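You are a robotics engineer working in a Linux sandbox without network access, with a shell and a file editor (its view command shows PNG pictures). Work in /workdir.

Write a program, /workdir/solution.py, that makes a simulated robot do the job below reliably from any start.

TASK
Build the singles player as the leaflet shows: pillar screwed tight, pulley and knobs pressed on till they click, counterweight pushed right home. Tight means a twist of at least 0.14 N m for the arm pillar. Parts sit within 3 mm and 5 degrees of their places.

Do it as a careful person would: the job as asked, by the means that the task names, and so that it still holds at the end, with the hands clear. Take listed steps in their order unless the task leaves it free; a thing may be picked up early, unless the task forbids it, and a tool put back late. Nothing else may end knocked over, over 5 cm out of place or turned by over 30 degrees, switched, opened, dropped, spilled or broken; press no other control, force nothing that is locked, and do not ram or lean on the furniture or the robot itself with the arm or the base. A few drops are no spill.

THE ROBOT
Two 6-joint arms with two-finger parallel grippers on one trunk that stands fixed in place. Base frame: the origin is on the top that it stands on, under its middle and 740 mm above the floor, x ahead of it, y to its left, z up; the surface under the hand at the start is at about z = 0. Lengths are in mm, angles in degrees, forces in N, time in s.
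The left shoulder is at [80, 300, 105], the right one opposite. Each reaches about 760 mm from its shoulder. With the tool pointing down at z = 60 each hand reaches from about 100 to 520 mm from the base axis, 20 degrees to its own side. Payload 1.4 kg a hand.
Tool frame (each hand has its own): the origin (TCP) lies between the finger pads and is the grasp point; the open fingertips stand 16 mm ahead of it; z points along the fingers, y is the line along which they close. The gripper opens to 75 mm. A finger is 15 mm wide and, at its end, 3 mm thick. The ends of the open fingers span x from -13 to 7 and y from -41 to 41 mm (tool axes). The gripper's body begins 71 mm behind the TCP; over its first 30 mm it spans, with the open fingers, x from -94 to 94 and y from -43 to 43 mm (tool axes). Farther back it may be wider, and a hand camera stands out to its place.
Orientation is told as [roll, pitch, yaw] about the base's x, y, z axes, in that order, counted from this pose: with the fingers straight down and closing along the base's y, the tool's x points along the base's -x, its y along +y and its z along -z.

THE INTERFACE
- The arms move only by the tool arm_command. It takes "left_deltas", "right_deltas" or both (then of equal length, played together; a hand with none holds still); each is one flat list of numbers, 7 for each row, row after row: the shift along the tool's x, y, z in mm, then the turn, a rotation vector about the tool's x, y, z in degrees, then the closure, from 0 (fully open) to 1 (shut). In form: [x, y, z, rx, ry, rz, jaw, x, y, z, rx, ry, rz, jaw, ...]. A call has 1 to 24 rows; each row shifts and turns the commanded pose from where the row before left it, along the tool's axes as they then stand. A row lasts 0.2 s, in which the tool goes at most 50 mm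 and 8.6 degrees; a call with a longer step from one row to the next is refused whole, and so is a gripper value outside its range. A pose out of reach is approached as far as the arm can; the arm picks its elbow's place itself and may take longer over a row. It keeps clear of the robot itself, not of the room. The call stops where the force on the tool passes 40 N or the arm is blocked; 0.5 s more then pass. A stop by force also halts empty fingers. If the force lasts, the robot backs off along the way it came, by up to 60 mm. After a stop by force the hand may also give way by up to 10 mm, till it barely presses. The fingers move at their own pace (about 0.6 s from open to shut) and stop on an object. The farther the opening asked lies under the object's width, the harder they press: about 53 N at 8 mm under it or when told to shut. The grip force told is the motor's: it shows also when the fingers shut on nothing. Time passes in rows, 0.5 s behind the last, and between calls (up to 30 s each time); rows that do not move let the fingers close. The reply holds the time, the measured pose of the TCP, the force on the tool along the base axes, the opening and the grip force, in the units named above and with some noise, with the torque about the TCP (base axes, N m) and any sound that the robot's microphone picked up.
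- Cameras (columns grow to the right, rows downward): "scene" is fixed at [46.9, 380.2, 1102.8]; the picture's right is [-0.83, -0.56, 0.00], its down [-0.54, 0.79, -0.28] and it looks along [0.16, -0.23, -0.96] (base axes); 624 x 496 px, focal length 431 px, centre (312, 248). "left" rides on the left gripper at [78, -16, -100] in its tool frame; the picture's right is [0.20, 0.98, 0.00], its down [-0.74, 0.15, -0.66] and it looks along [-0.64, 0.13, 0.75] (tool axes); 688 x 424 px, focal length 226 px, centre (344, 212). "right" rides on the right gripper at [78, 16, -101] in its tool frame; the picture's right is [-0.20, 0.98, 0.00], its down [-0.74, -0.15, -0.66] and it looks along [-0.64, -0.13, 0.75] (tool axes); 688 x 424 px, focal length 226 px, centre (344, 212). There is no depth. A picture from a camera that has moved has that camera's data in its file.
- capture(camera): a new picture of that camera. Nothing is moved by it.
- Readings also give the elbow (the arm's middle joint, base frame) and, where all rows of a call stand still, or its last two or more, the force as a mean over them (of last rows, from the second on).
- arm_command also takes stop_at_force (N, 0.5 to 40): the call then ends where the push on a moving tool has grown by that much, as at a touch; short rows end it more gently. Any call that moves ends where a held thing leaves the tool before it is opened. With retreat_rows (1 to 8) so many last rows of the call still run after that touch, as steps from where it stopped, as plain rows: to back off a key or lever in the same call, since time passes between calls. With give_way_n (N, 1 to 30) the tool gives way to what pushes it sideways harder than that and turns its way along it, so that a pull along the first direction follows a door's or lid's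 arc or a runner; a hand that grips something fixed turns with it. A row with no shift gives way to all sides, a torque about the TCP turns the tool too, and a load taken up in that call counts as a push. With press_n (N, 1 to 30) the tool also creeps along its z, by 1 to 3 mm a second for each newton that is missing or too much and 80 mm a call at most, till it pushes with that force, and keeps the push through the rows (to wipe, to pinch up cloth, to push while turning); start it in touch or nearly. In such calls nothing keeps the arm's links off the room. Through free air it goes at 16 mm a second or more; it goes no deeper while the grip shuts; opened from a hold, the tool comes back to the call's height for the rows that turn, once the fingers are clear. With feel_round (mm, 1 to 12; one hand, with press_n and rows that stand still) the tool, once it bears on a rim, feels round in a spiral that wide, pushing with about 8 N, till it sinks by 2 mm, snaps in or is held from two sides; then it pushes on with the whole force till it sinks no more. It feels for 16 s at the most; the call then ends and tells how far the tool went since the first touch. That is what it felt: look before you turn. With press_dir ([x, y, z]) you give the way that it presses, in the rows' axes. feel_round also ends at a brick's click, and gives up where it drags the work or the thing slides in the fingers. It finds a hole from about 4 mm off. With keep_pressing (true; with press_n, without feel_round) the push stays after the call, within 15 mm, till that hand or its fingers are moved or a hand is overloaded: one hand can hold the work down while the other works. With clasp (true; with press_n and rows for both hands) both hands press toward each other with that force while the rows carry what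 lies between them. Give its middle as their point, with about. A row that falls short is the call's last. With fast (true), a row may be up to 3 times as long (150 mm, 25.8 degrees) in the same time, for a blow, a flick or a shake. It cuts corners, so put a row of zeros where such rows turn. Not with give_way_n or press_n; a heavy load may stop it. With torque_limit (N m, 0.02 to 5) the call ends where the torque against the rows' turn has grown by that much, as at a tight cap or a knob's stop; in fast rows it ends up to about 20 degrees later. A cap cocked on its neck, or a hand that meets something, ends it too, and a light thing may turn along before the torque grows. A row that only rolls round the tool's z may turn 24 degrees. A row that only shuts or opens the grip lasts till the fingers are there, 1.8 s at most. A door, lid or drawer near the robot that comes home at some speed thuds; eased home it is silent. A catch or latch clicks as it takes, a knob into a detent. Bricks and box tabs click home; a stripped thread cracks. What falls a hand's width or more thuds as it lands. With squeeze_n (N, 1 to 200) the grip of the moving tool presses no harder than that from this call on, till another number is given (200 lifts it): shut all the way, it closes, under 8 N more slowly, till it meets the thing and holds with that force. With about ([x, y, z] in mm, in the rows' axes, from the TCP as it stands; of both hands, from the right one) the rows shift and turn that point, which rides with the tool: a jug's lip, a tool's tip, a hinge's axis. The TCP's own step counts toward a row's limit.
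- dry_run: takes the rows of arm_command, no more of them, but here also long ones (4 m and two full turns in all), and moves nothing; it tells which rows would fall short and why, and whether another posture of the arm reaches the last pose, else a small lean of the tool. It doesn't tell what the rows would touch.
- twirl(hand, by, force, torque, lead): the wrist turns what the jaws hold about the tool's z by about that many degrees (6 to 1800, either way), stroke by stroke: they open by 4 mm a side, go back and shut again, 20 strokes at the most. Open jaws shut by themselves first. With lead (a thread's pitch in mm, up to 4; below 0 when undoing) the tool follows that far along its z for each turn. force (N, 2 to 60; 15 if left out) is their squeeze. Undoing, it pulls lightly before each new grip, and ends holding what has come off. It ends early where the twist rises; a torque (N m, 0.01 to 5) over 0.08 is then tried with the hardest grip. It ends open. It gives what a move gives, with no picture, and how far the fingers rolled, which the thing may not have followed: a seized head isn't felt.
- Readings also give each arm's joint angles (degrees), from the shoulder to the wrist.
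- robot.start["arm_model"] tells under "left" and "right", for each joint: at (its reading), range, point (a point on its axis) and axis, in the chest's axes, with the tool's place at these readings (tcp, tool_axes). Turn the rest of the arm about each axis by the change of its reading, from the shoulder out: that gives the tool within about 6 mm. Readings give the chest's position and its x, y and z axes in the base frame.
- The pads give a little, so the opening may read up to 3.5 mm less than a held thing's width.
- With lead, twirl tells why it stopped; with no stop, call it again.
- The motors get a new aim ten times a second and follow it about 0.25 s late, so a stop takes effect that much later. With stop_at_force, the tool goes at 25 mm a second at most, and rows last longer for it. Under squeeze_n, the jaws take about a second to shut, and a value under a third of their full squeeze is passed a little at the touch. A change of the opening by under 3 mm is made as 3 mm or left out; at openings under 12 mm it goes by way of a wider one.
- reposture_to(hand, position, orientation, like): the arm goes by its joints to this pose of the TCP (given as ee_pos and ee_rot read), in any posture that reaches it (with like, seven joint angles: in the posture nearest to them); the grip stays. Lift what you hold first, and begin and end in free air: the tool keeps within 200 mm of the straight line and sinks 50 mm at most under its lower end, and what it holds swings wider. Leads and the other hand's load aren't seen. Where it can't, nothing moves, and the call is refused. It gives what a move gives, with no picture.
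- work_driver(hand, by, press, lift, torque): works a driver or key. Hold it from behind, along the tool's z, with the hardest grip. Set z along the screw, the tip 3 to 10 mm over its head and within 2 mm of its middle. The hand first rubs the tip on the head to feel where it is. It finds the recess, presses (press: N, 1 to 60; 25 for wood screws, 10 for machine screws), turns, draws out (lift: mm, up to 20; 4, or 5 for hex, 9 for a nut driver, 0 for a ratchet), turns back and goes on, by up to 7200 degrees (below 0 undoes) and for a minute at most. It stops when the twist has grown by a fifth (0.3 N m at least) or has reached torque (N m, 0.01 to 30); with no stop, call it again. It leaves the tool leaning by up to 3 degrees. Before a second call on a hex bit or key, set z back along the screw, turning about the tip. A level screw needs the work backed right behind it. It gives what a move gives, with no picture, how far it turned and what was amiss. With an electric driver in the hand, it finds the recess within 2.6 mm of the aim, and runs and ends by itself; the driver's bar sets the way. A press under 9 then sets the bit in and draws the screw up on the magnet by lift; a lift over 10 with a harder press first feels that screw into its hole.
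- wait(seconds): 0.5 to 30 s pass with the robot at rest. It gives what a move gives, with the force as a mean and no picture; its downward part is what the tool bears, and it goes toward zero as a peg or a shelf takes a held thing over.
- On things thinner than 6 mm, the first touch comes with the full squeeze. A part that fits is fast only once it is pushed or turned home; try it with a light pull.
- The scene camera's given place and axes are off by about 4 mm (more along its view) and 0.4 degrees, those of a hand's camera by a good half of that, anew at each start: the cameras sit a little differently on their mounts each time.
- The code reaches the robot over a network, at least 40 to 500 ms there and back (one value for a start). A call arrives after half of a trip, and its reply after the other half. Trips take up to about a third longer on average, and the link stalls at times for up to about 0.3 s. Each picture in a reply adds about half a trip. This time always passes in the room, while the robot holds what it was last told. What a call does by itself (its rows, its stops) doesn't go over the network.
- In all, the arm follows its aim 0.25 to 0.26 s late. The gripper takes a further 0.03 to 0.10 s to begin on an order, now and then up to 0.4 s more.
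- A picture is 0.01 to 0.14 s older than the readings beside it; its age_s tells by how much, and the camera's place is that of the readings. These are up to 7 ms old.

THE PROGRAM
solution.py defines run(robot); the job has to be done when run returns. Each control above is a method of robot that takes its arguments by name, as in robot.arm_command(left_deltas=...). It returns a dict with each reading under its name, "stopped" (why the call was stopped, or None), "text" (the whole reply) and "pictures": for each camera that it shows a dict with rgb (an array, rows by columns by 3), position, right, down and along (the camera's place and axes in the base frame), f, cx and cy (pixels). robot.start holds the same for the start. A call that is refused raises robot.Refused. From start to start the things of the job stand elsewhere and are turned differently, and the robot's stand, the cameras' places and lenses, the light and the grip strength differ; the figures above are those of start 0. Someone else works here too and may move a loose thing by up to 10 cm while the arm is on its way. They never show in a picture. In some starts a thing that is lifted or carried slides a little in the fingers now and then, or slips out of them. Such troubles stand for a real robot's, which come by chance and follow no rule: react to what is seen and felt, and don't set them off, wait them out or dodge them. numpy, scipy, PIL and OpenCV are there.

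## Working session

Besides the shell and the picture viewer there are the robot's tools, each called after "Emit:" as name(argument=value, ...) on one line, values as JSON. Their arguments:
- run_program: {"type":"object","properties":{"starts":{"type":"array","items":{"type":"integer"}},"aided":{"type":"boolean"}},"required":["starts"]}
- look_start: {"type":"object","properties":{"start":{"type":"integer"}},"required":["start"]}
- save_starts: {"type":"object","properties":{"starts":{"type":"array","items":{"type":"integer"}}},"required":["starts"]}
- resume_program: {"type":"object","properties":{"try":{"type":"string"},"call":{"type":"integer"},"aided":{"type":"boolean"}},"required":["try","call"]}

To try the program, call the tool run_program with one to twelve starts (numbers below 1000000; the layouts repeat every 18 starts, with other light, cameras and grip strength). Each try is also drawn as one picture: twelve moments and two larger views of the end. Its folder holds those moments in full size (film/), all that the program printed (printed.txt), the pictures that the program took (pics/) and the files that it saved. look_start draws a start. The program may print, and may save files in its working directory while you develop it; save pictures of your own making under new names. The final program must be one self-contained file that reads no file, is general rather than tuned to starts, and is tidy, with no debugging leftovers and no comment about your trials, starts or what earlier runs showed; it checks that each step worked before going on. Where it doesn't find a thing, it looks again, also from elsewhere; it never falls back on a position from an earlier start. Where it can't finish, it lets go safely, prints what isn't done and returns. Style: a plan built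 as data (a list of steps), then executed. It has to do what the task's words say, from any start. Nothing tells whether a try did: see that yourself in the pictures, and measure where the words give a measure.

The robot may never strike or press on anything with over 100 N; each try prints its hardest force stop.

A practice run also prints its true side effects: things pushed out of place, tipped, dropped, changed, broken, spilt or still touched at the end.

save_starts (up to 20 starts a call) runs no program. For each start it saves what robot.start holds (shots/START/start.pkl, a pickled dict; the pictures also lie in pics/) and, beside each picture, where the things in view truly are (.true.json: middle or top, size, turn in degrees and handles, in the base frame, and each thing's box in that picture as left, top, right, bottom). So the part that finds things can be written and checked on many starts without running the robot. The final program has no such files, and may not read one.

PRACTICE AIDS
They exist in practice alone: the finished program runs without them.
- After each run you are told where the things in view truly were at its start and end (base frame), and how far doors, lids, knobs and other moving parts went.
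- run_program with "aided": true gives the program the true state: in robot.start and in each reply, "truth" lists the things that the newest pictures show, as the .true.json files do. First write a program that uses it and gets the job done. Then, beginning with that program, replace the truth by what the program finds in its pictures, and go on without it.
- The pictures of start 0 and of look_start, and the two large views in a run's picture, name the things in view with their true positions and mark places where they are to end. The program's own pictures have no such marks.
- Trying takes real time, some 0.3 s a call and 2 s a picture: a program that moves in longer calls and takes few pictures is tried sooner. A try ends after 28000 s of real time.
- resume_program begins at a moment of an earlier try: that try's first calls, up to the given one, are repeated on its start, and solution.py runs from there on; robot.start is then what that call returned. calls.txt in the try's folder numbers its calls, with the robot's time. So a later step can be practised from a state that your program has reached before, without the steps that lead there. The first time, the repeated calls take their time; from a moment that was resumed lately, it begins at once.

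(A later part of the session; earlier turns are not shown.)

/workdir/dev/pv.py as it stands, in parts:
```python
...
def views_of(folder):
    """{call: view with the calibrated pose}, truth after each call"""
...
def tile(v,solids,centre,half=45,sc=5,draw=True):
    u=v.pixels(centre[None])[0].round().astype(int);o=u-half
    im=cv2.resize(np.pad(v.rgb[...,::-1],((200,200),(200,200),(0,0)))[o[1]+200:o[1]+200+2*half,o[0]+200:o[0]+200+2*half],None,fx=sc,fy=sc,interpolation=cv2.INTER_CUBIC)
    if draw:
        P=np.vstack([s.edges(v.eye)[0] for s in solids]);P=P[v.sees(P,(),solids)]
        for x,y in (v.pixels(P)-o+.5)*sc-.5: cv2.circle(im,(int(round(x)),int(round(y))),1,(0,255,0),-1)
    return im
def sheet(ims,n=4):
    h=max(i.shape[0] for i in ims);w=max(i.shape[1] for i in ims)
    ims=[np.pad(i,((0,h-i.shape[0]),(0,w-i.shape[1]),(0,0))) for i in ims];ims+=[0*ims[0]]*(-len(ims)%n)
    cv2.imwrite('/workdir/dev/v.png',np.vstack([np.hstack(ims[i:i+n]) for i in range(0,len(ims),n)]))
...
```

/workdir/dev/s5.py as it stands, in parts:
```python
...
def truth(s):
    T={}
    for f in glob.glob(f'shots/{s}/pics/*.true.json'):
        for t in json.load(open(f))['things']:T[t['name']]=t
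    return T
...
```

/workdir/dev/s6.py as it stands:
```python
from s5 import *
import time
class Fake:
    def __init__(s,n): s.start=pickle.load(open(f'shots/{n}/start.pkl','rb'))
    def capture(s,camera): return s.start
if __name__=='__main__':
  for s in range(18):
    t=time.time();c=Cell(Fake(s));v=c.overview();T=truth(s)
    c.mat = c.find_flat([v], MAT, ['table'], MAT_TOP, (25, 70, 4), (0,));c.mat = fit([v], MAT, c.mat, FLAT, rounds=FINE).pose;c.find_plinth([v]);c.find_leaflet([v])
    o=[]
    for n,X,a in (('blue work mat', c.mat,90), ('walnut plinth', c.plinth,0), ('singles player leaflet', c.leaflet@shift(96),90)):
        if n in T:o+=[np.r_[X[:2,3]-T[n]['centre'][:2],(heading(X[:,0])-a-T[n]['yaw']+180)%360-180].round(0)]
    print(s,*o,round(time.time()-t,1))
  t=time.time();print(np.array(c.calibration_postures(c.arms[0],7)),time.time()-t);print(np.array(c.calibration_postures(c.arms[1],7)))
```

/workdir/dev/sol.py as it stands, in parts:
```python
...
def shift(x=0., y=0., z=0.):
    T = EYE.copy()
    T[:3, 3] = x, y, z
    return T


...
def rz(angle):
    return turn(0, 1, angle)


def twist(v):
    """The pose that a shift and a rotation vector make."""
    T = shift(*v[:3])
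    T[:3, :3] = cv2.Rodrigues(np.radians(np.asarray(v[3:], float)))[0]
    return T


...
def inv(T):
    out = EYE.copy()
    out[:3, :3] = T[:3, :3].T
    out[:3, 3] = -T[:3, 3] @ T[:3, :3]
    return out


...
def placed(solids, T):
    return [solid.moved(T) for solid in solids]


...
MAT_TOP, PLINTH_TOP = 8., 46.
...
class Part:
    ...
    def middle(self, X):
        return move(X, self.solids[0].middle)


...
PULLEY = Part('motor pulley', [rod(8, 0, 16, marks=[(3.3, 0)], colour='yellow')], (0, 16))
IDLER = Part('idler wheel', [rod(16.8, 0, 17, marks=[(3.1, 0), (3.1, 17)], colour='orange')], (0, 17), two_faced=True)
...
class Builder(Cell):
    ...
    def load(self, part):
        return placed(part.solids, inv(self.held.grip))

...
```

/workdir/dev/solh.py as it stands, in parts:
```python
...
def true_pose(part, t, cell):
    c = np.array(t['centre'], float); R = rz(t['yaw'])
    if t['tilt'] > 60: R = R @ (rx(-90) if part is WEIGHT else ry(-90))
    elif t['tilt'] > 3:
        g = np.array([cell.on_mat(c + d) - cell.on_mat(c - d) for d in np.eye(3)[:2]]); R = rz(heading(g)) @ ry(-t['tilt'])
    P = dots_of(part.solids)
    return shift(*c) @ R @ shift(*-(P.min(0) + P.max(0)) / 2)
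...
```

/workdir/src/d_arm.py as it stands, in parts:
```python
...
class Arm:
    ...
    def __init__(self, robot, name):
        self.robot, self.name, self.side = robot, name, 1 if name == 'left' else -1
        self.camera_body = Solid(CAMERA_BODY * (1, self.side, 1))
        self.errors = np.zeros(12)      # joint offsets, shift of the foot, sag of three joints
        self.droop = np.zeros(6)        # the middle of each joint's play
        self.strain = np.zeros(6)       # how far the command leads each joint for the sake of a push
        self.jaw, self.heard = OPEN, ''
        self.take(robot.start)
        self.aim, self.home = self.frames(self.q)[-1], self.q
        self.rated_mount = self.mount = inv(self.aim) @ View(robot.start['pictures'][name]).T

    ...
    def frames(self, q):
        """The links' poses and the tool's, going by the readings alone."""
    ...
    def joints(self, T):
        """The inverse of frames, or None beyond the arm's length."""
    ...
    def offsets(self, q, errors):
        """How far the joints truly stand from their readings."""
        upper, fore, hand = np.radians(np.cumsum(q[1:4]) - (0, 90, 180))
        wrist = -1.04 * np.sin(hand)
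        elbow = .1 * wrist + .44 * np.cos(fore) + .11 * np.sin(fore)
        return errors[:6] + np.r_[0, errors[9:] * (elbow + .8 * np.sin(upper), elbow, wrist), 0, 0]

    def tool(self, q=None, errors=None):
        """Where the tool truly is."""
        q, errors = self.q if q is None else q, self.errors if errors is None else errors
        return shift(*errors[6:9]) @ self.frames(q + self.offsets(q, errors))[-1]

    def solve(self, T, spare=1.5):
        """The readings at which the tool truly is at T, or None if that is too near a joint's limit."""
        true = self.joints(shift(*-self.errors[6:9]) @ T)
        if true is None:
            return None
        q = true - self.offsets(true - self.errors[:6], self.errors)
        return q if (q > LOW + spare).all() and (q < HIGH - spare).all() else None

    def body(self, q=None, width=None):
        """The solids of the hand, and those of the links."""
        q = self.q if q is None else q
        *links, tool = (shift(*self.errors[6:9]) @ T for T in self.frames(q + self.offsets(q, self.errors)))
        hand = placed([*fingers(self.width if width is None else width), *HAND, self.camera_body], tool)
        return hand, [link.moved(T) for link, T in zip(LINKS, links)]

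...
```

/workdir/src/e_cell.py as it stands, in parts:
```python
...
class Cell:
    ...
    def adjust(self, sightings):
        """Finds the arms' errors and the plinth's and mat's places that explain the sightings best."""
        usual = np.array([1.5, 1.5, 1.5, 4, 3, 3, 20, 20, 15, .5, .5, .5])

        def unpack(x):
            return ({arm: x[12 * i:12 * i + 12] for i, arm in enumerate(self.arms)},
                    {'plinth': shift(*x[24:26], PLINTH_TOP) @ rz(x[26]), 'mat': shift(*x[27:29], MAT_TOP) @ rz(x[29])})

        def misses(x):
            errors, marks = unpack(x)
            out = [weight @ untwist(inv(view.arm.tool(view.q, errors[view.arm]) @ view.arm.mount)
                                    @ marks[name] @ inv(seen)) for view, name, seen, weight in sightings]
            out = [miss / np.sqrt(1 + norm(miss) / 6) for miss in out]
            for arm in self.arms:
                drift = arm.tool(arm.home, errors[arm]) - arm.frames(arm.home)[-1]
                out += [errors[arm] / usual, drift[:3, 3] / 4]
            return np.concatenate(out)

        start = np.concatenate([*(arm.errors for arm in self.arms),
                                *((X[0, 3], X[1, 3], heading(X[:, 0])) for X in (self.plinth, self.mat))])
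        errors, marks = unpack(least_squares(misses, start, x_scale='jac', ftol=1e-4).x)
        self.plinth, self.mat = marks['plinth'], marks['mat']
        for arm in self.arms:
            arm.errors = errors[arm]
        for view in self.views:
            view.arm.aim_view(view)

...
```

View /workdir/start0/pics/000_scene.png

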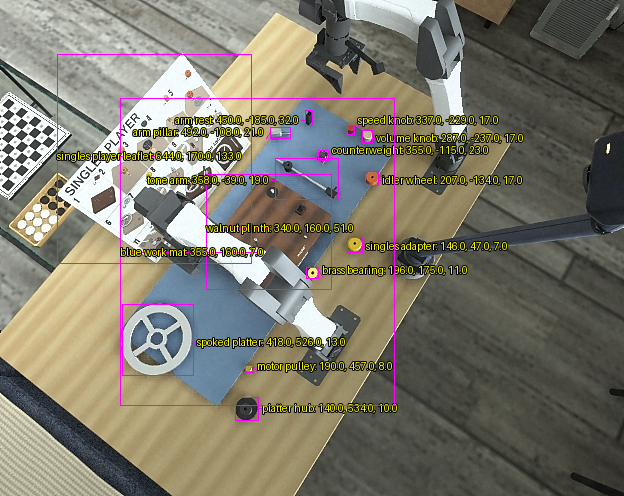

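```bash
cd /workdir; cat dev/d3.py; echo -----; cat dev/d4.py; echo ----; cat runs/014_start2/printed.txt | cut -c1-230 | head -150
```

```text
from pv import *
import pickle
for folder in ('014_start1','014_start2'):
    c,get,out,d=views_of(folder);S=[]
    for n in out:
        v=get(n)
        ck=d['cks'][max([k for k in d['cks'] if k<n] or [min(d['cks'])])]
        c.built=PLAN[:ck['built']];v.screens+=c.assembly()+[s for p in PARTS if p.name in ck['loose'] for s in placed(p.solids,ck['loose'][p.name])]
        a=c.sightings(v,True)
        for _,name,seen,w in a: S.append((n,v.arm.name,v.q,name,seen,w))
    pickle.dump((S,[(a.mount,a.home,a.errors) for a in c.arms],c.plinth,c.mat),open(f'/workdir/dev/cal_{folder}.pkl','wb'));print(len(out),len(S))
-----
from s6 import *
c=Cell(Fake(0));A={a.name:a for a in c.arms}
def grav(arm,q):
    """gravity torques on the joints, from a rough mass model"""
    F=arm.frames(q);foot,upper,fore,wrist,tool=F
    side=wrist@shift(z=-74);flange=tool@inv(GRIPPER)
    M=[(1.2,move(upper,(0,0,132)),1),(1.0,move(fore,(122,0,50)),2),(.45,move(wrist,(0,0,-55)),3),(.4,move(flange,(0,0,-25)),4),(.7,move(flange,(0,0,-75)),5),(.15,move(tool,(70,0,-105)),5)]
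    J=[(1,upper[:3,3],upper[:3,1]),(2,fore[:3,3],fore[:3,1]),(3,wrist[:3,3],wrist[:3,1]),(4,side[:3,3],arm.side*side[:3,0]),(5,flange[:3,3],arm.side*flange[:3,2])]
    return np.r_[0,[sum(np.cross(p-o,(0,0,-9.8*m/1000))@ax for m,p,l in M if l>=j) for j,o,ax in J]]
def tool(arm,q,e,model,g):
    if model=='old': return arm.tool(q,e[:12])
    o=e[:6]+np.r_[0,e[9:14]*g[1:]]
    if 'b' in model: o=o+np.r_[0,0,0,e[14:17]*np.tanh(g[3:]/(.08,.08,.04))]
    base=shift(*e[6:9])
    if 't' in model: base=base@shift(60,300*arm.side)@rx(e[17])@ry(e[18])@shift(-60,-300*arm.side)
    T=base@arm.frames(q+o)[-1]
    if 'm' in model: T=T@twist(e[19:25])
    return T
usual=np.r_[1.5,1.5,1.5,4,3,3,20,20,15,.3,.3,2,2,2,1,1,1,1,1,2,2,2,1,1,1]
for folder in ('014_start1','014_start2'):
  S,arms,P,M=pickle.load(open(f'dev/cal_{folder}.pkl','rb'))
  for a,(m,h,e) in zip(c.arms,arms): a.mount,a.home,a.errors=m,h,e
  G=[grav(A[s[1]],s[2]) for s in S];ncal=sorted({s[0] for s in S})[13]
  for model in ('old','g','gb','gt','gm','gbtm'):
   o=[]
   for use in (ncal,9999):
    def res(x,allv=False):
        E={a:x[25*i:25*i+25] for i,a in enumerate(A)};K={'plinth':shift(*x[50:52],46)@rz(x[52]),'mat':shift(*x[53:55],8)@rz(x[55])}
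        out=[];pos=[]
        for (n,a,q,name,seen,w),g in zip(S,G):
            if n>use and not allv: continue
            D=inv(tool(A[a],q,E[a],model,g)@A[a].mount)@K[name]@inv(seen);r=w@untwist(D);out.append(r/np.sqrt(1+norm(r)/6))
            if allv and name=='plinth' and np.linalg.norm(np.linalg.inv(w)[:3])<2.2: pos.append((n,norm(untwist(A[a].mount@D@inv(A[a].mount))[:3]),norm(untwist(D)[3:])))
        if allv: return np.array(pos)
        for a in A: out+=[E[a]/usual,(tool(A[a],A[a].home,E[a],model,grav(A[a],A[a].home))-A[a].frames(A[a].home)[-1])[:3,3]/4]
        return np.concatenate(out)
    x0=np.r_[arms[0][2][:9],np.zeros(16),arms[1][2][:9],np.zeros(16),P[:2,3],heading(P[:,0]),M[:2,3],heading(M[:,0])]
    r=least_squares(res,x0,x_scale='jac',ftol=1e-3);p=res(r.x,True);p=p[p[:,0]>ncal]
    o.append(f'cost {r.cost:.0f} tcp med {np.median(p[:,1]):.1f} p90 {np.percentile(p[:,1],90):.1f} max {p[:,1].max():.1f} rot {np.median(p[:,2]):.2f} {p[:,2].max():.2f}')
   k=0 if folder[-1]=='1' else 25
   print(folder,model,*o,sep=' | ');
   if model in('g','gbtm'): print('    ',r.x[k:k+25])
----
gauge [ 1.4   2.94  0.    0.    0.   -0.08] [array([ 0.56,  0.47, -0.4 ,  0.  ,  3.57, -1.73, -1.39, -5.38,  0.75,  0.14, -0.05,  0.36]), array([ 0.15, -0.25,  0.16, -0.69,  0.79,  0.96, -0.41, -0.75,  1.66,  0.48, -0.  ,  0.43])]
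== checkpoint 36: built 0
[78 t122] bearing study support=0.75 n=202 change=[-1.4  2.   3.3] 
[78 t122] bearing pick X=[65.9 72.9  8.3  0. ] planned=[67.3 70.9  5.   0. ]  TRUE [64.0, 72.0, 5.0] yaw -5.0 tilt 0
[85 t130] bearing grip miss=[ 0.2 -0.8 -0.9  0.2  0.1 -0. ] 
[86 t131] bearing width w=-0.7 
[88 t133] bearing held change=[-0.5 -0.5 -1. ] tilt=[ 0.   1.2 -0. ] support=0.72 fs=0.72  TRUE [64.0, 77.0, 44.0] yaw -3.0 tilt 4
[91 t138] bearing held change=[-0.3 -0.4 -1.1] tilt=[-0.6  0.6  0.1] support=0.69 fs=0.69  TRUE rel[-1.1 -2.1 60. ] yaw 16.0 tilt 3
[91 t138] bearing plinth change=[ 0.1 -0.4 -0.  -0.6  0.4 -0. ] support=0.75 
[93 t140] bearing held change=[-0.4 -0.4 -0.9] tilt=[-0.8  0.3  0.1] support=0.68 fs=0.68  TRUE rel[-1.1 -2.1 54. ] yaw 16.0 tilt 3
[93 t140] bearing plinth change=[ 0.1 -0.4 -0.5 -0.7  0.2 -0. ] support=0.75 
[98 t146] bearing offer miss=[-0.1 -0.6 -0.3  0.6 -0.1  0.4]  TRUE rel[-0.1 -1.1 51. ] yaw 16.0 tilt 3
(51|0|4)(45|0|6)[100 t148] bearing enter short=44.66 miss=[ -6.1  -0.5 -44.2  -0.3  -0.6   0.1] f=[1.4 1.6 5.6]  TRUE rel[-0.1 -1.1 45. ] yaw 16.0 tilt 4
[103 t151] bearing held change=[-0.2 -0.4 -1.3] tilt=[-0.9  0.6  0.1] support=0.68 fs=0.67  TRUE rel[ 0.9 -0.1 50. ] yaw 16.0 tilt 4
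[103 t151] bearing plinth change=[ 0.6 -0.1  0.2 -0.6  0.2 -0.1] support=0.75 
[105 t152] bearing held change=[-0.4 -0.4 -1. ] tilt=[-0.7  0.4  0.1] support=0.71 fs=0.71  TRUE rel[ 0.9 -0.1 52. ] yaw 16.0 tilt 3
[105 t152] bearing plinth change=[-0.5 -1.1 -0.2 -0.6  0.1  0.2] support=0.75 
[109 t157] bearing offer miss=[-0.2  0.4 -0.3  0.1 -0.2 -0.1]  TRUE rel[-1.1 -0.1 51. ] yaw 16.0 tilt 3
(51|0|1)(45|0|4)[111 t160] bearing enter short=44.15 miss=[ -5.9  -0.4 -43.7  -0.2  -1.1  -0.2] f=[-1.2  0.   3.3]  TRUE rel[-1.1 -0.1 45. ] yaw 16.0 tilt 4
   [113] arm_command press_n=8 feel_round=5 : the right tool went since the first touch: [0.7, 0.4, -4.4]
(40|0|7)(39|3|13)[116 t182] bearing felt short=39.11 miss=[ -6.1   0.3 -38.6  -0.1  -0.4  -0.1] f=[ 1.3  0.9 12.8]  TRUE rel[-0.1 -0.1 41. ] yaw 16.0 tilt 3
(39|0|7)(39|4|13)(39|10|19)(39|16|20)(33|18|21)(23|18|20)(14|18|20)(11|21|22)(-2|19|23)(-2|23|26)[126 t196] bearing pressed short=-5.87 miss=[ 2.8  0.6  5.5  0.2  0.7 -0.1] f=[ 0.6 -0.9 25.5]  TRUE rel[-0.1 -0.1  1. ] yaw 16.0 til
[128 t198] bearing held change=[ 0.2 -0.6 -2.6] tilt=[-0.3 -5.3  0. ] support=0.49 fs=0.56  TRUE rel[-0.1 -0.1  1. ] yaw 16.0 tilt 2
[128 t198] bearing plinth change=[-1.1 -1.1 -0.4 -0.7  0.1  0.1] support=0.68 
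[128 t198] bearing SEATED off=[ -0.1   0.7  -0.2   5.8  -2.3 104.5]  TRUE rel[-0.1 -0.1  1. ] yaw 16.0 tilt 2
[131 t202] bearing plinth change=[-0.8 -0.8 -0.2 -0.6  0.2  0.1] support=0.75 
[131 t202] bearing check off=[-0.   0.2 -0.5  2.2  0.1 -0. ] support=0.62 n=203  TRUE rel[-0.1 -0.1  1. ] yaw 16.0 tilt 2 ft [46.0, 57.0] plinth [290.0, -190.0, 51.0] -90.0
== checkpoint 131: built 1
[171 t218] hub study support=0.6 n=507 change=[-1.7  2.2  2.6] 
[171 t218] hub pick X=[  41.3 -157.9    7.6    0. ] planned=[  43.  -160.1    5.     0. ]  TRUE [40.0, -159.0, 10.0] yaw 174.0 tilt 0
[173 t222] hub grip miss=[-0.3 -0.7 -0.4  0.2  0.8  0.2] 
[174 t223] hub width w=-2.7 
[176 t225] hub held change=[ 0.1 -0.5 -0.9] tilt=[-1.3 -0.2  0.2] support=0.56 fs=0.57  TRUE [40.0, -158.0, 51.0] yaw 174.0 tilt 0
[179 t230] hub held change=[ 0.7 -0.4 -1.7] tilt=[-1.3 -0.5  0.2] support=0.51 fs=0.52  TRUE rel[-0.1 -1.1 45. ] yaw 135.0 tilt 1
[179 t230] hub plinth change=[ 0.2 -0.4 -0.3 -0.7  0.2 -0.1] support=0.75 
[181 t231] hub held change=[ 0.7 -0.4 -1.7] tilt=[-1.5 -0.4  0.2] support=0.52 fs=0.53  TRUE rel[ 0.9 -0.1 41. ] yaw 135.0 tilt 1
[181 t231] hub plinth change=[ 0.2 -0.4 -0.4 -0.7  0.2 -0.1] support=0.75 
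[183 t234] hub offer miss=[-0.1  0.   0.7  0.   0.1  0.1]  TRUE rel[ 0.9 -0.1 39. ] yaw 135.0 tilt 1
(40|0|3)(36|1|1)(24|0|3)(16|0|2)(4|0|6)(1|3|11)[189 t243] hub enter short=0.92 miss=[ 0.2  1.  -1.   0.1  0.1  0.3] f=[ 1.9  1.2 10.5]  TRUE rel[-0.1 -0.1  0. ] yaw 135.0 tilt 1
[191 t244] hub held change=[ 0.6 -0.4 -1.5] tilt=[-1.4 -0.5  0.2] support=0.4 fs=0.41  TRUE rel[-0.1 -0.1  0. ] yaw 135.0 tilt 1
[191 t244] hub plinth change=[-0.2 -0.6 -0.1 -0.6  0.3 -0. ] support=0.71 
[191 t244] hub SEATED off=[  -0.2   -0.4    0.7    0.2   -0.3 -135.5]  TRUE rel[-0.1 -0.1  0. ] yaw 135.0 tilt 1
[194 t247] hub plinth change=[-0.5 -0.7 -0.4 -0.7  0.2  0. ] support=0.77 
[194 t247] hub check off=[-0.5 -0.3  0.4 -0.4  1.1 -0. ] support=0.46 n=505  TRUE rel[-0.1 -0.1  0. ] yaw 135.0 tilt 1 ft [56.0, 77.0] plinth [290.0, -190.0, 51.0] -90.0
== checkpoint 194: built 2
[200 t253] pulley study support=0.77 n=135 change=[-0.   6.5 -3.9] 
[200 t253] pulley pick X=[160.3 129.3  12.1   0. ] planned=[160.4 122.8  16.    0. ]  TRUE [157.0, 124.0, 16.0] yaw -91.0 tilt 0
[207 t262] pulley grip miss=[ 0.  -0.3 -4.9 -0.3 -0.2  0.4] 
[208 t263] pulley width w=-1.0 
[210 t264] pulley held change=[ 0.3 -0.9  0.3] tilt=[-1.5  7.4  0.3] support=0.75 fs=0.87  TRUE [157.0, 125.0, 50.0] yaw -91.0 tilt 0
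[212 t268] pulley held change=[ 1.9 -0.8 -1.9] tilt=[-1.   7.4  0.2] support=0.72 fs=0.76  TRUE rel[-2.4 -3.2 21. ] yaw -135.0 tilt 0
[212 t268] pulley plinth change=[ 0.  -0.3  0.2 -0.6  0.3 -0.2] support=0.56 
[214 t270] pulley held change=[ 1.6 -0.8 -1.3] tilt=[-1.   7.1  0.2] support=0.67 fs=0.74  TRUE rel[-4.4 -1.2 20. ] yaw -135.0 tilt 7
[214 t270] pulley plinth change=[-1.  -1.   0.  -0.4  0.3  0.1] support=0.56 
[219 t275] pulley offer miss=[-0.5 -0.1 -0.6 -0.2 -0.7  0.1]  TRUE rel[-3.4 -1.2 20. ] yaw -135.0 tilt 8
(16|0|5)(11|0|2)(1|0|8)(1|3|9)[223 t281] pulley enter short=0.27 miss=[-2.4 -0.8  0.4  0.  -0.5 -0.1] f=[ 1.2 -0.5  9.2]  TRUE rel[-0.4 -0.2  4. ] yaw -135.0 tilt 8
(0|0|8)(0|4|7)(0|7|14)(-0|10|15)(-1|13|20)(-1|16|21)(-1|20|25)   [231] arm_command : heard: snap
(-4|21|25)[231 t292] pulley pressed short=-7.73 miss=[ 1.9 -1.1  7.5  0.1 -0.3  0.2] f=[ 0.3  0.2 25.2]  TRUE rel[-0.4 -0.2  1. ] yaw -135.0 tilt 2
[233 t293] pulley held change=[ 2.1 -0.8 -3.3] tilt=[-0.1  3.4  0. ] support=0.68 fs=0.77  TRUE rel[-0.4 -0.2  1. ] yaw -135.0 tilt 2
[233 t293] pulley plinth change=[-0.7 -0.7  0.2  0.1  0.  -0. ] support=0.47 
[233 t293] pulley SEATED off=[ -1.8   3.6  -2.1   5.7   6.3 -45.7]  TRUE rel[-0.4 -0.2  1. ] yaw -135.0 tilt 2
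[236 t297] pulley plinth change=[-0.9 -1.2  0.1 -0.5  0.1  0.1] support=0.53 
[236 t297] pulley check off=[-0.3  0.8 -0.   1.   0.7 -0. ] support=0.62 n=136  TRUE rel[-0.4 -0.2  1. ] yaw -135.0 tilt 0 ft [48.0, 64.0] plinth [290.0, -190.0, 51.0] -90.0
== checkpoint 236: built 3
[240 t302] wheel study support=0.77 n=224 change=[-2.5 -1.1  2. ] 
[240 t302] wheel pick X=[ 182.1 -452.3   18.5    0. ] planned=[ 184.6 -451.3   16.5    0. ]  TRUE [182.0, -450.0, 17.0] yaw -2.0 tilt 0
[243 t307] wheel grip miss=[-0.6  0.3 -0.8  0.3 -0.5  0.2] 
[244 t308] wheel width w=-1.0 
[246 t310] wheel held change=[-0.8 -0.7  1.7] tilt=[ 1.6  3.  -0.3] support=0.71 fs=0.83  TRUE [182.0, -450.0, 60.0] yaw -2.0 tilt 1
[249 t316] wheel held change=[ 0.8 -0.  -0.7] tilt=[ 0.   2.8 -0. ] support=0.67 fs=0.74  TRUE rel[ 1.   0.2 26.5] yaw 74.0 tilt 1
[249 t316] wheel plinth change=[-1.3 -1.5 -0.6 -0.7  0.1  0.2] support=0.61 
[251 t317] wheel held change=[ 0.9 -0.  -0.8] tilt=[ 0.1  2.8 -0. ] support=0.67 fs=0.76  TRUE rel[ 0.   1.2 21.5] yaw 74.0 tilt 1
[251 t317] wheel plinth change=[-0.2 -0.7 -0.3 -0.7  0.2 -0. ] support=0.61 
[254 t321] wheel offer miss=[-0.3 -0.2  0.5 -0.1  0.2 -0. ]  TRUE rel[ 2.   0.2 20.5] yaw 74.0 tilt 1
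(22|0|6)(20|2|12)[256 t324] wheel enter short=19.5 miss=[ -4.   -0.1 -19.1   0.1  -0.4  -0. ] f=[ 2.2  0.4 11.3]  TRUE rel[ 3.   0.2 19.5] yaw 74.0 tilt 1
[259 t326] wheel held change=[ 0.8  0.  -0.6] tilt=[-0.2  2.8  0. ] support=0.67 fs=0.76  TRUE rel[ 3.   0.2 24.5] yaw 74.0 tilt 1
[259 t326] wheel plinth change=[-0.9 -1.1 -0.  -0.6  0.1  0.1] support=0.61 
[261 t328] wheel held change=[ 0.7 -0.  -0.4] tilt=[-0.2  3.2  0. ] support=0.64 fs=0.72  TRUE rel[ 3.   0.2 25.5] yaw 74.0 tilt 1
[261 t328] wheel plinth change=[-0.9 -1.4 -0.3 -0.7  0.1  0.2] support=0.6 
[266 t333] wheel offer miss=[-0.2 -0.6  0.1 -0.  -0.1  0. ]  TRUE rel[ 1.   0.2 21.5] yaw 74.0 tilt 1
(22|0|2)(19|1|9)[268 t336] wheel enter short=17.76 miss=[ -2.8  -0.2 -17.5  -0.1   0.1   0. ] f=[2.5 1.9 8.5]  TRUE rel[ 1.   0.2 17.5] yaw 74.0 tilt 1
   [270] arm_command press_n=8 feel_round=5 : the right tool went since the first touch: [-0.7, 0.2, -15.5] | stopped in row 3 (right hand): it sank and bears again, or is held from two sides; the commanded pose is now the measure
(3|0|5)(1|2|6)[273 t348] wheel felt short=0.37 miss=[ 0.7 -1.3 -0.5 -0.1 -0.   0. ] f=[-1.6 -0.6  5.9]  TRUE rel[0.  0.2 0.5] yaw 74.0 tilt 1
[275 t349] wheel held change=[-0.5 -0.1  0.1] tilt=[-0.2  2.4  0.1] support=0.58 fs=0.6  TRUE rel[0.  0.2 0.5] yaw 74.0 tilt 1
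[275 t349] wheel plinth change=[ 0.3 -0.3 -0.5 -0.6  0.  -0.1] support=0.61 
[275 t349] wheel SEATED off=[ -0.4   0.1   0.5   0.3   0.2 164.6]  TRUE rel[0.  0.2 0.5] yaw 74.0 tilt 1
[278 t352] wheel plinth change=[ 0.2 -0.3  0.3 -0.5  0.1 -0.1] support=0.65 
[278 t352] wheel check off=[ 0.2 -1.3  2.1 -0.8  0.2  0. ] support=0.71 n=223  TRUE rel[0.  0.2 0.5] yaw 75.0 tilt 0 ft [46.0, 63.0] plinth [290.0, -190.0, 51.0] -90.0
== checkpoint 278: built 4
[280 t356] platter study support=0.62 n=978 change=[-1.7  2.1  0.1] 
[280 t356] platter pick X=[341.7 103.6  13.1   0. ] planned=[343.3 101.5  13.    0. ]  TRUE [340.0, 103.0, 13.0] yaw -54.0 tilt 0
[282 t360] platter grip miss=[ 0.5  0.  -0.8  0.1  0.1 -0.1] 
[283 t362] platter width w=-0.5 
[285 t363] platter held change=[ 0.1 -0.2 -1.5] tilt=[-0.5 -0.   0. ] support=0.64 fs=0.64  TRUE [336.0, 100.0, 42.0] yaw -53.0 tilt 2
[287 t368] platter held change=[ 0.4 -0.3 -1.9] tilt=[-0.3  0.1  0.2] support=0.63 fs=0.63  TRUE rel[-3.1 -2.1 13. ] yaw -90.0 tilt 1
[287 t368] platter plinth change=[ 0.1 -0.1  0.5 -0.4  0.2 -0. ] support=0.66 
[289 t370] platter held change=[ 0.4 -0.3 -1.9] tilt=[-0.3  0.1  0.2] support=0.61 fs=0.61  TRUE rel[-3.1 -1.1 11. ] yaw -89.0 tilt 1
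[289 t370] platter plinth change=[-0.2 -0.4  0.6 -0.4  0.3  0. ] support=0.64 
[295 t377] platter offer miss=[-0.2  0.4  0.3 -0.1  0.1 -0.3]  TRUE rel[-0.1  0.9 12. ] yaw -90.0 tilt 0
(12|0|2)(3|0|2)(0|2|8)[298 t380] platter enter short=-0.33 miss=[0.2 0.3 0.3 0.2 0.  0.1] f=[0.1 1.3 8.3]  TRUE rel[-0.1  0.9  0. ] yaw -90.0 tilt 0
[300 t382] platter held change=[ 0.4 -0.3 -1.9] tilt=[-0.3  0.1  0.2] support=0.59 fs=0.59  TRUE rel[-0.1  0.9  0. ] yaw -90.0 tilt 0
[300 t382] platter plinth change=[-0.1 -0.1  0.8 -0.6  0.5 -0.2] support=0.61 
[300 t382] platter SEATED off=[-0.1 -0.3 -0.4  0.1 -0.3  0.1]  TRUE rel[-0.1  0.9  0. ] yaw -90.0 tilt 0
[303 t386] platter plinth change=[ 0.2  0.2  0.2 -0.6  0.3 -0.1] support=0.64 
[303 t386] platter check off=[-0.4 -0.3 -0.2 -0.   0.   0.2] support=0.64 n=969  TRUE rel[-0.1  0.9  0. ] yaw -90.0 tilt 0 ft [66.0, 77.0] plinth [290.0, -190.0, 51.0] -90.0
== checkpoint 303: built 5
TROUBLE no hand can get at the singles adapter or at its seat
== checkpoint 309: built 5
calls 309 pictures 49 wall 784 cpu 30 sim 385.6
......................................................................................................................................................................................................................................
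```

```bash
cd /workdir; ls shots/0 shots/0/pics; python3 - <<'E'
import json,glob
for f in glob.glob('shots/0/pics/*scene*.true.json'):
    for t in json.load(open(f)): print(t)
E
cat dev/s5.py dev/s6.py dev/s9.py; ls runs/012_start1 runs/012_start1/film
```

```text
shots/0:
pics
start.pkl

shots/0/pics:
000_left.json
000_left.png
000_left.true.json
000_right.json
000_right.png
000_right.true.json
000_scene.json
000_scene.png
000_scene.true.json
time_s
things
import sys;sys.path.insert(0,'dev')
from solh import *
import pickle,json,glob
np.set_printoptions(suppress=True,precision=2,linewidth=200)
def truth(s):
    T={}
    for f in glob.glob(f'shots/{s}/pics/*.true.json'):
        for t in json.load(open(f))['things']:T[t['name']]=t
    return T
if __name__=='__main__':
  ims=[]
  for s in range(18):
    d=pickle.load(open(f'shots/{s}/start.pkl','rb'));out=[]
    for c in ('scene','left','right'):
        v=View(d['pictures'][c]);lab=v.lab.reshape(-1,3);rgb=v.rgb.reshape(-1,3)
        blue=(lab[:,2]<-10)&(lab[:,0]>35);tan=(lab[:,2]>20)&(lab[:,0]>45)
        out+=[np.median(rgb[blue],0).astype(int) if blue.sum()>3000 else '-',np.median(rgb[tan],0).astype(int) if tan.sum()>3000 else '-']
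    print(s,*out)
    ims.append(cv2.resize(d['pictures']['scene']['rgb'][...,::-1],None,fx=.52,fy=.52,interpolation=cv2.INTER_AREA))
  cv2.imwrite('dev/v.png',np.vstack([np.hstack(ims[i:i+6]) for i in (0,6,12)]))
from s5 import *
import time
class Fake:
    def __init__(s,n): s.start=pickle.load(open(f'shots/{n}/start.pkl','rb'))
    def capture(s,camera): return s.start
if __name__=='__main__':
  for s in range(18):
    t=time.time();c=Cell(Fake(s));v=c.overview();T=truth(s)
    c.mat = c.find_flat([v], MAT, ['table'], MAT_TOP, (25, 70, 4), (0,));c.mat = fit([v], MAT, c.mat, FLAT, rounds=FINE).pose;c.find_plinth([v]);c.find_leaflet([v])
    o=[]
    for n,X,a in (('blue work mat', c.mat,90), ('walnut plinth', c.plinth,0), ('singles player leaflet', c.leaflet@shift(96),90)):
        if n in T:o+=[np.r_[X[:2,3]-T[n]['centre'][:2],(heading(X[:,0])-a-T[n]['yaw']+180)%360-180].round(0)]
    print(s,*o,round(time.time()-t,1))
  t=time.time();print(np.array(c.calibration_postures(c.arms[0],7)),time.time()-t);print(np.array(c.calibration_postures(c.arms[1],7)))
from s6 import *
def world(s):
    c=Cell(Fake(s));T=truth(s);true_fix(c,T)
    for p in PARTS:
        if p.name in T:
            X=true_pose(p,T[p.name],c);c.loose[p]=X if 3<T[p.name]['tilt']<60 or p is WEIGHT else c.laid(p,X,p.middle(X))
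    return c
def lean(h): T=h.tool;return int(round(np.degrees(np.arcsin(T[2,0]))))
if __name__=='__main__':
  for s in map(int,sys.argv[1:]):
    c=world(s);out=[];t=time.time()
    for st in PLAN:
        o=st.part.name.split()[-1][:5]+':'
        if st.part in c.loose:
          for n in range(4):
            try: a,b,fin=Planner(c,st).next_carry(c.loose[st.part])
            except Trouble as e: o+='!!'+str(e);break
            o+=f'{a.arm.name[0].upper()}{lean(a)}/{lean(b)}'+('' if fin else f'@{b.pose[0,3]:.0f},{b.pose[1,3]:.0f}>')
            if fin:break
            X=b.pose;c.loose[st.part]=c.laid(st.part,levelled(X,0) if X[2,2]>.9 else X,st.part.middle(X))
          del c.loose[st.part]
        c.built.append(st);out.append(o)
    print(s,*out,round(time.time()-t))
runs/012_start1:
calls.txt
data.pkl
film
film.png
pics
printed.txt
solution.py

runs/012_start1/film:
00_0s.png
01_10s.png
02_11s.png
03_27s.png
04_37s.png
05_56s.png
06_62s.png
07_79s.png
08_87s.png
09_101s.png
10_112s.png
11_133s.png
```

```bash
cd /workdir; python3 - <<'E'
import json,glob
for f in glob.glob('shots/0/pics/*scene*.true.json'):
    for t in json.load(open(f))['things']: print({k:v for k,v in t.items() if k not in ('box',)})
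E
ls pics | head -30; ls pics | wc -l
```

```text
{'name': 'walnut plinth', 'centre': [340.0, 160.0, 51.0], 'size': [270.0, 216.0, 86.0], 'yaw': -90.0, 'tilt': 0, 'foot_top_z': [8.0, 94.0]}
{'name': 'brass bearing', 'centre': [196.0, 175.0, 11.0], 'size': [28.0, 27.0, 10.0], 'yaw': 63.0, 'tilt': 30, 'foot_top_z': [-2.0, 25.0]}
{'name': 'platter hub', 'centre': [140.0, 534.0, 10.0], 'size': [52.0, 52.0, 20.0], 'yaw': -26.0, 'tilt': 0, 'foot_top_z': [0.0, 20.0]}
{'name': 'idler wheel', 'centre': [207.0, -134.0, 17.0], 'size': [34.0, 32.0, 17.0], 'yaw': 159.0, 'tilt': 0, 'foot_top_z': [8.0, 25.0]}
{'name': 'spoked platter', 'centre': [418.0, 526.0, 13.0], 'size': [172.0, 172.0, 10.0], 'yaw': 24.0, 'tilt': 0, 'foot_top_z': [8.0, 18.0]}
{'name': 'singles adapter', 'centre': [146.0, 47.0, 7.0], 'size': [37.0, 35.0, 14.0], 'yaw': -59.0, 'tilt': 0, 'foot_top_z': [0.0, 14.0]}
{'name': 'arm rest', 'centre': [450.0, -185.0, 32.0], 'size': [16.0, 12.0, 48.0], 'yaw': -90.0, 'tilt': 0, 'foot_top_z': [8.0, 57.0]}
{'name': 'tone arm', 'centre': [358.0, -39.0, 19.0], 'size': [33.0, 198.0, 22.0], 'yaw': -90.0, 'tilt': 0, 'foot_top_z': [8.0, 30.0]}
{'name': 'counterweight', 'centre': [355.0, -115.0, 23.0], 'size': [24.0, 24.0, 18.0], 'yaw': -90.0, 'tilt': 90, 'foot_top_z': [11.0, 35.0]}
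{'name': 'motor pulley', 'centre': [190.0, 457.0, 8.0], 'size': [16.0, 16.0, 16.0], 'yaw': -87.0, 'tilt': 0, 'foot_top_z': [0.0, 16.0]}
{'name': 'arm pillar', 'centre': [492.0, -108.0, 21.0], 'size': [26.0, 26.0, 54.0], 'yaw': 32.0, 'tilt': 90, 'foot_top_z': [8.0, 34.0]}
{'name': 'speed knob', 'centre': [337.0, -229.0, 17.0], 'size': [20.0, 20.0, 18.0], 'yaw': -25.0, 'tilt': 0, 'foot_top_z': [8.0, 26.0]}
{'name': 'volume knob', 'centre': [287.0, -237.0, 17.0], 'size': [28.0, 28.0, 18.0], 'yaw': 62.0, 'tilt': 0, 'foot_top_z': [8.0, 26.0]}
{'name': 'blue work mat', 'centre': [355.0, 160.0, 7.0], 'size': [820.0, 310.0, 14.0], 'yaw': -90.0, 'tilt': 0, 'foot_top_z': [0.0, 14.0]}
{'name': 'singles player leaflet', 'centre': [644.0, 170.0, 133.0], 'size': [420.0, 193.0, 265.0], 'yaw': -90.0, 'tilt': 0, 'foot_top_z': [0.0, 265.0]}
0
```

```bash
cd /workdir; cat > dev/d5.py <<'E'
from pv import *
c,get,out,d=views_of('014_start2')
ims=[]
for n,part in ((200,PULLEY),(210,PULLEY),(214,PULLEY),(236,PULLEY),(240,IDLER),(246,IDLER),(251,IDLER),(278,IDLER)):
    v=get(n);t=v.truth[part.name];X=true_pose(part,t,c)
    ims.append(tile(v,placed(part.solids,X),part.middle(X),half=42,sc=4,draw=False))
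sheet(ims)
E
python3 dev/d5.py
```

```text
(no output)
```

View /workdir/dev/v.png

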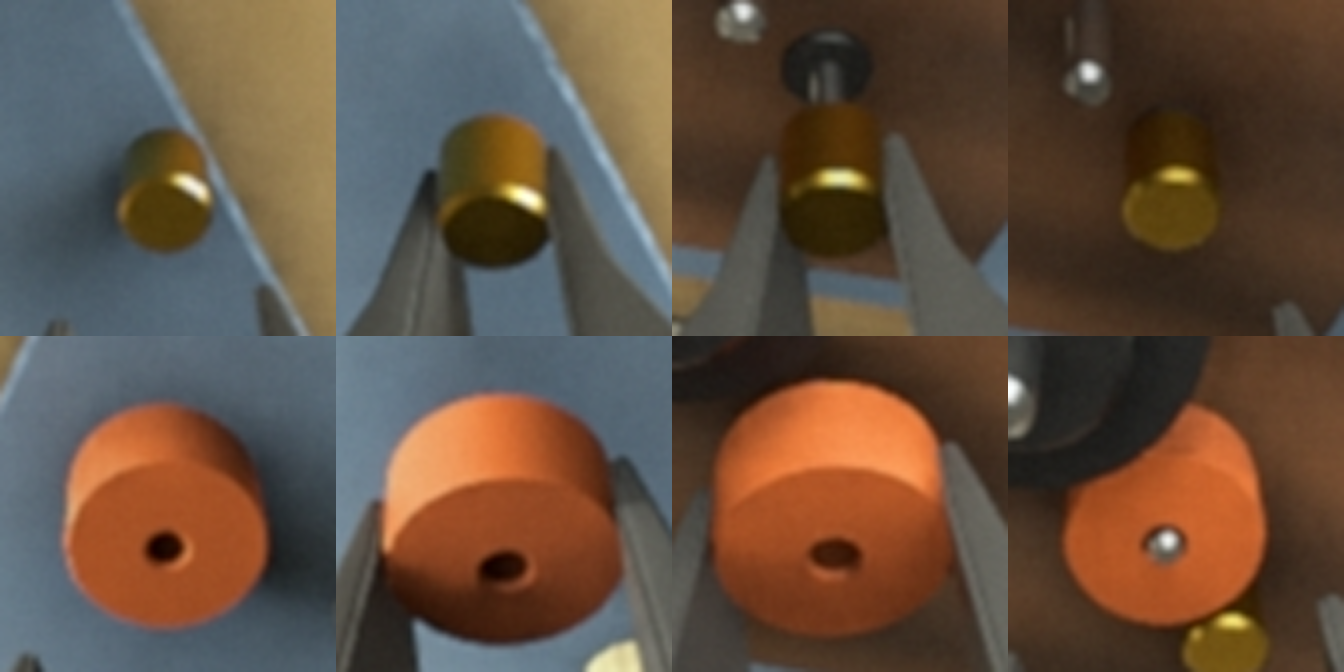

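```bash
cd /workdir; python3 - <<'E'
import re
p='src/d_arm.py';s=open(p).read()
s=s.replace("self.errors = np.zeros(12)      # joint offsets, shift of the foot, sag of three joints","self.errors = np.zeros(14)      # joint offsets, sag of three joints, shift and tilt of the foot")
s=s.replace("errors[9:] * (elbow","errors[6:9] * (elbow")
s=s.replace('''    def tool(self, q=None, errors=None):''','''    def footing(self, errors):
        return shift(60, 300 * self.side) @ twist(np.r_[errors[9:], 0]) @ shift(-60, -300 * self.side)

    def tool(self, q=None, errors=None):''')
s=s.replace("return shift(*errors[6:9]) @ self.frames(q + self.offsets(q, errors))[-1]","return self.footing(errors) @ self.frames(q + self.offsets(q, errors))[-1]")
s=s.replace("self.joints(shift(*-self.errors[6:9]) @ T)","self.joints(inv(self.footing(self.errors)) @ T)")
s=s.replace("*links, tool = (shift(*self.errors[6:9]) @ T for T in self.frames(q + self.offsets(q, self.errors)))","*links, tool = self.footing(self.errors) @ self.frames(q + self.offsets(q, self.errors))")
open(p,'w').write(s)
p='src/e_cell.py';s=open(p).read()
s=s.replace("usual = np.array([1.5, 1.5, 1.5, 4, 3, 3, 20, 20, 15, .5, .5, .5])","usual = np.array([1.5, 1.5, 1.5, 4, 3, 3, .5, .5, .5, 20, 20, 15, 1, 1])")
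s=s.replace("x[12 * i:12 * i + 12]","x[14 * i:14 * i + 14]").replace("shift(*x[24:26], PLINTH_TOP) @ rz(x[26]), 'mat': shift(*x[27:29], MAT_TOP) @ rz(x[29])","shift(*x[28:30], PLINTH_TOP) @ rz(x[30]), 'mat': shift(*x[31:33], MAT_TOP) @ rz(x[33])")
open(p,'w').write(s)
E
python3 - <<'E'
import json,glob,numpy as np
P={}
for s in range(18):
    T={}
    for f in glob.glob(f'/workdir/shots/{s}/pics/*.true.json'):
        for t in json.load(open(f))['things']:T[t['name']]=t
    for n,t in T.items(): P.setdefault(n,[]).append((*t['centre'],t['tilt']))
for n,v in P.items():
    v=np.array(v);print(n,len(v),v.min(0),v.max(0))
import matplotlib
E
cat dev/survey.py | head -20
```

```text
walnut plinth 18 [ 277. -262.   51.    0.] [372. 260.  51.   0.]
brass bearing 18 [  64. -163.    5.    0.] [258. 551.  13.  30.]
platter hub 17 [  40. -159.   10.    0.] [260. 536.  18.  11.]
idler wheel 18 [  59. -585.    9.    0.] [252. 108.  17.  23.]
spoked platter 18 [337. 101.  13.   0.] [471. 615.  13.   0.]
singles adapter 18 [ -28. -558.    7.    0.] [246. 206.  15.  26.]
arm rest 18 [ 400. -585.   32.    0.] [455. -85.  32.   0.]
tone arm 18 [ 308. -424.   19.    0.] [491. 103.  19.   0.]
counterweight 18 [ 305. -515.   23.   90.] [360. -15.  23.  90.]
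motor pulley 17 [32. 79.  8.  0.] [271. 595.  16.  90.]
arm pillar 18 [ 407. -540.   21.   90.] [496.  22.  21.  90.]
speed knob 18 [ 331. -623.   17.    0.] [429. -89.  17.   0.]
volume knob 18 [ 248. -634.   17.    0.] [340. -89.  17.   0.]
blue work mat 17 [ 305. -240.    7.    0.] [361. 260.   7.   0.]
singles player leaflet 15 [582. -91. 133.   0.] [644. 277. 133.   0.]
import json,pickle,numpy as np
from PIL import Image
names=None
for s in range(18):
    d=pickle.load(open(f'shots/{s}/start.pkl','rb'))
    p=d['pictures']['scene']
    print(s,'cam',p['position'],p['along'],p['right'],p['f'],'chest',d['chest position'],d['left_ee_pos'],d['right_ee_pos'], d['pictures']['left']['f'])
allt={}
for s in range(18):
    for c in ['scene','left','right']:
        for t in json.load(open(f'shots/{s}/pics/000_{c}.true.json'))['things']:
            allt.setdefault(t['name'],{})[s]=t
for n,v in allt.items():
    print(n)
    for s,t in sorted(v.items()): print('  ',s,t['centre'],t['size'],t['yaw'],t['tilt'],t['foot_top_z'])
ims=[Image.open(f'shots/{s}/pics/000_scene.png') for s in range(18)]
for k in range(3):
    W=Image.new('RGB',(624*3,496*2))
    for i in range(6): W.paste(ims[k*6+i],((i%3)*624,(i//3)*496))
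    W.save(f'dev/scenes{k}.png')Traceback (most recent call last):
  File "<stdin>", line 10, in <module>
ModuleNotFoundError: No module named 'matplotlib'
```

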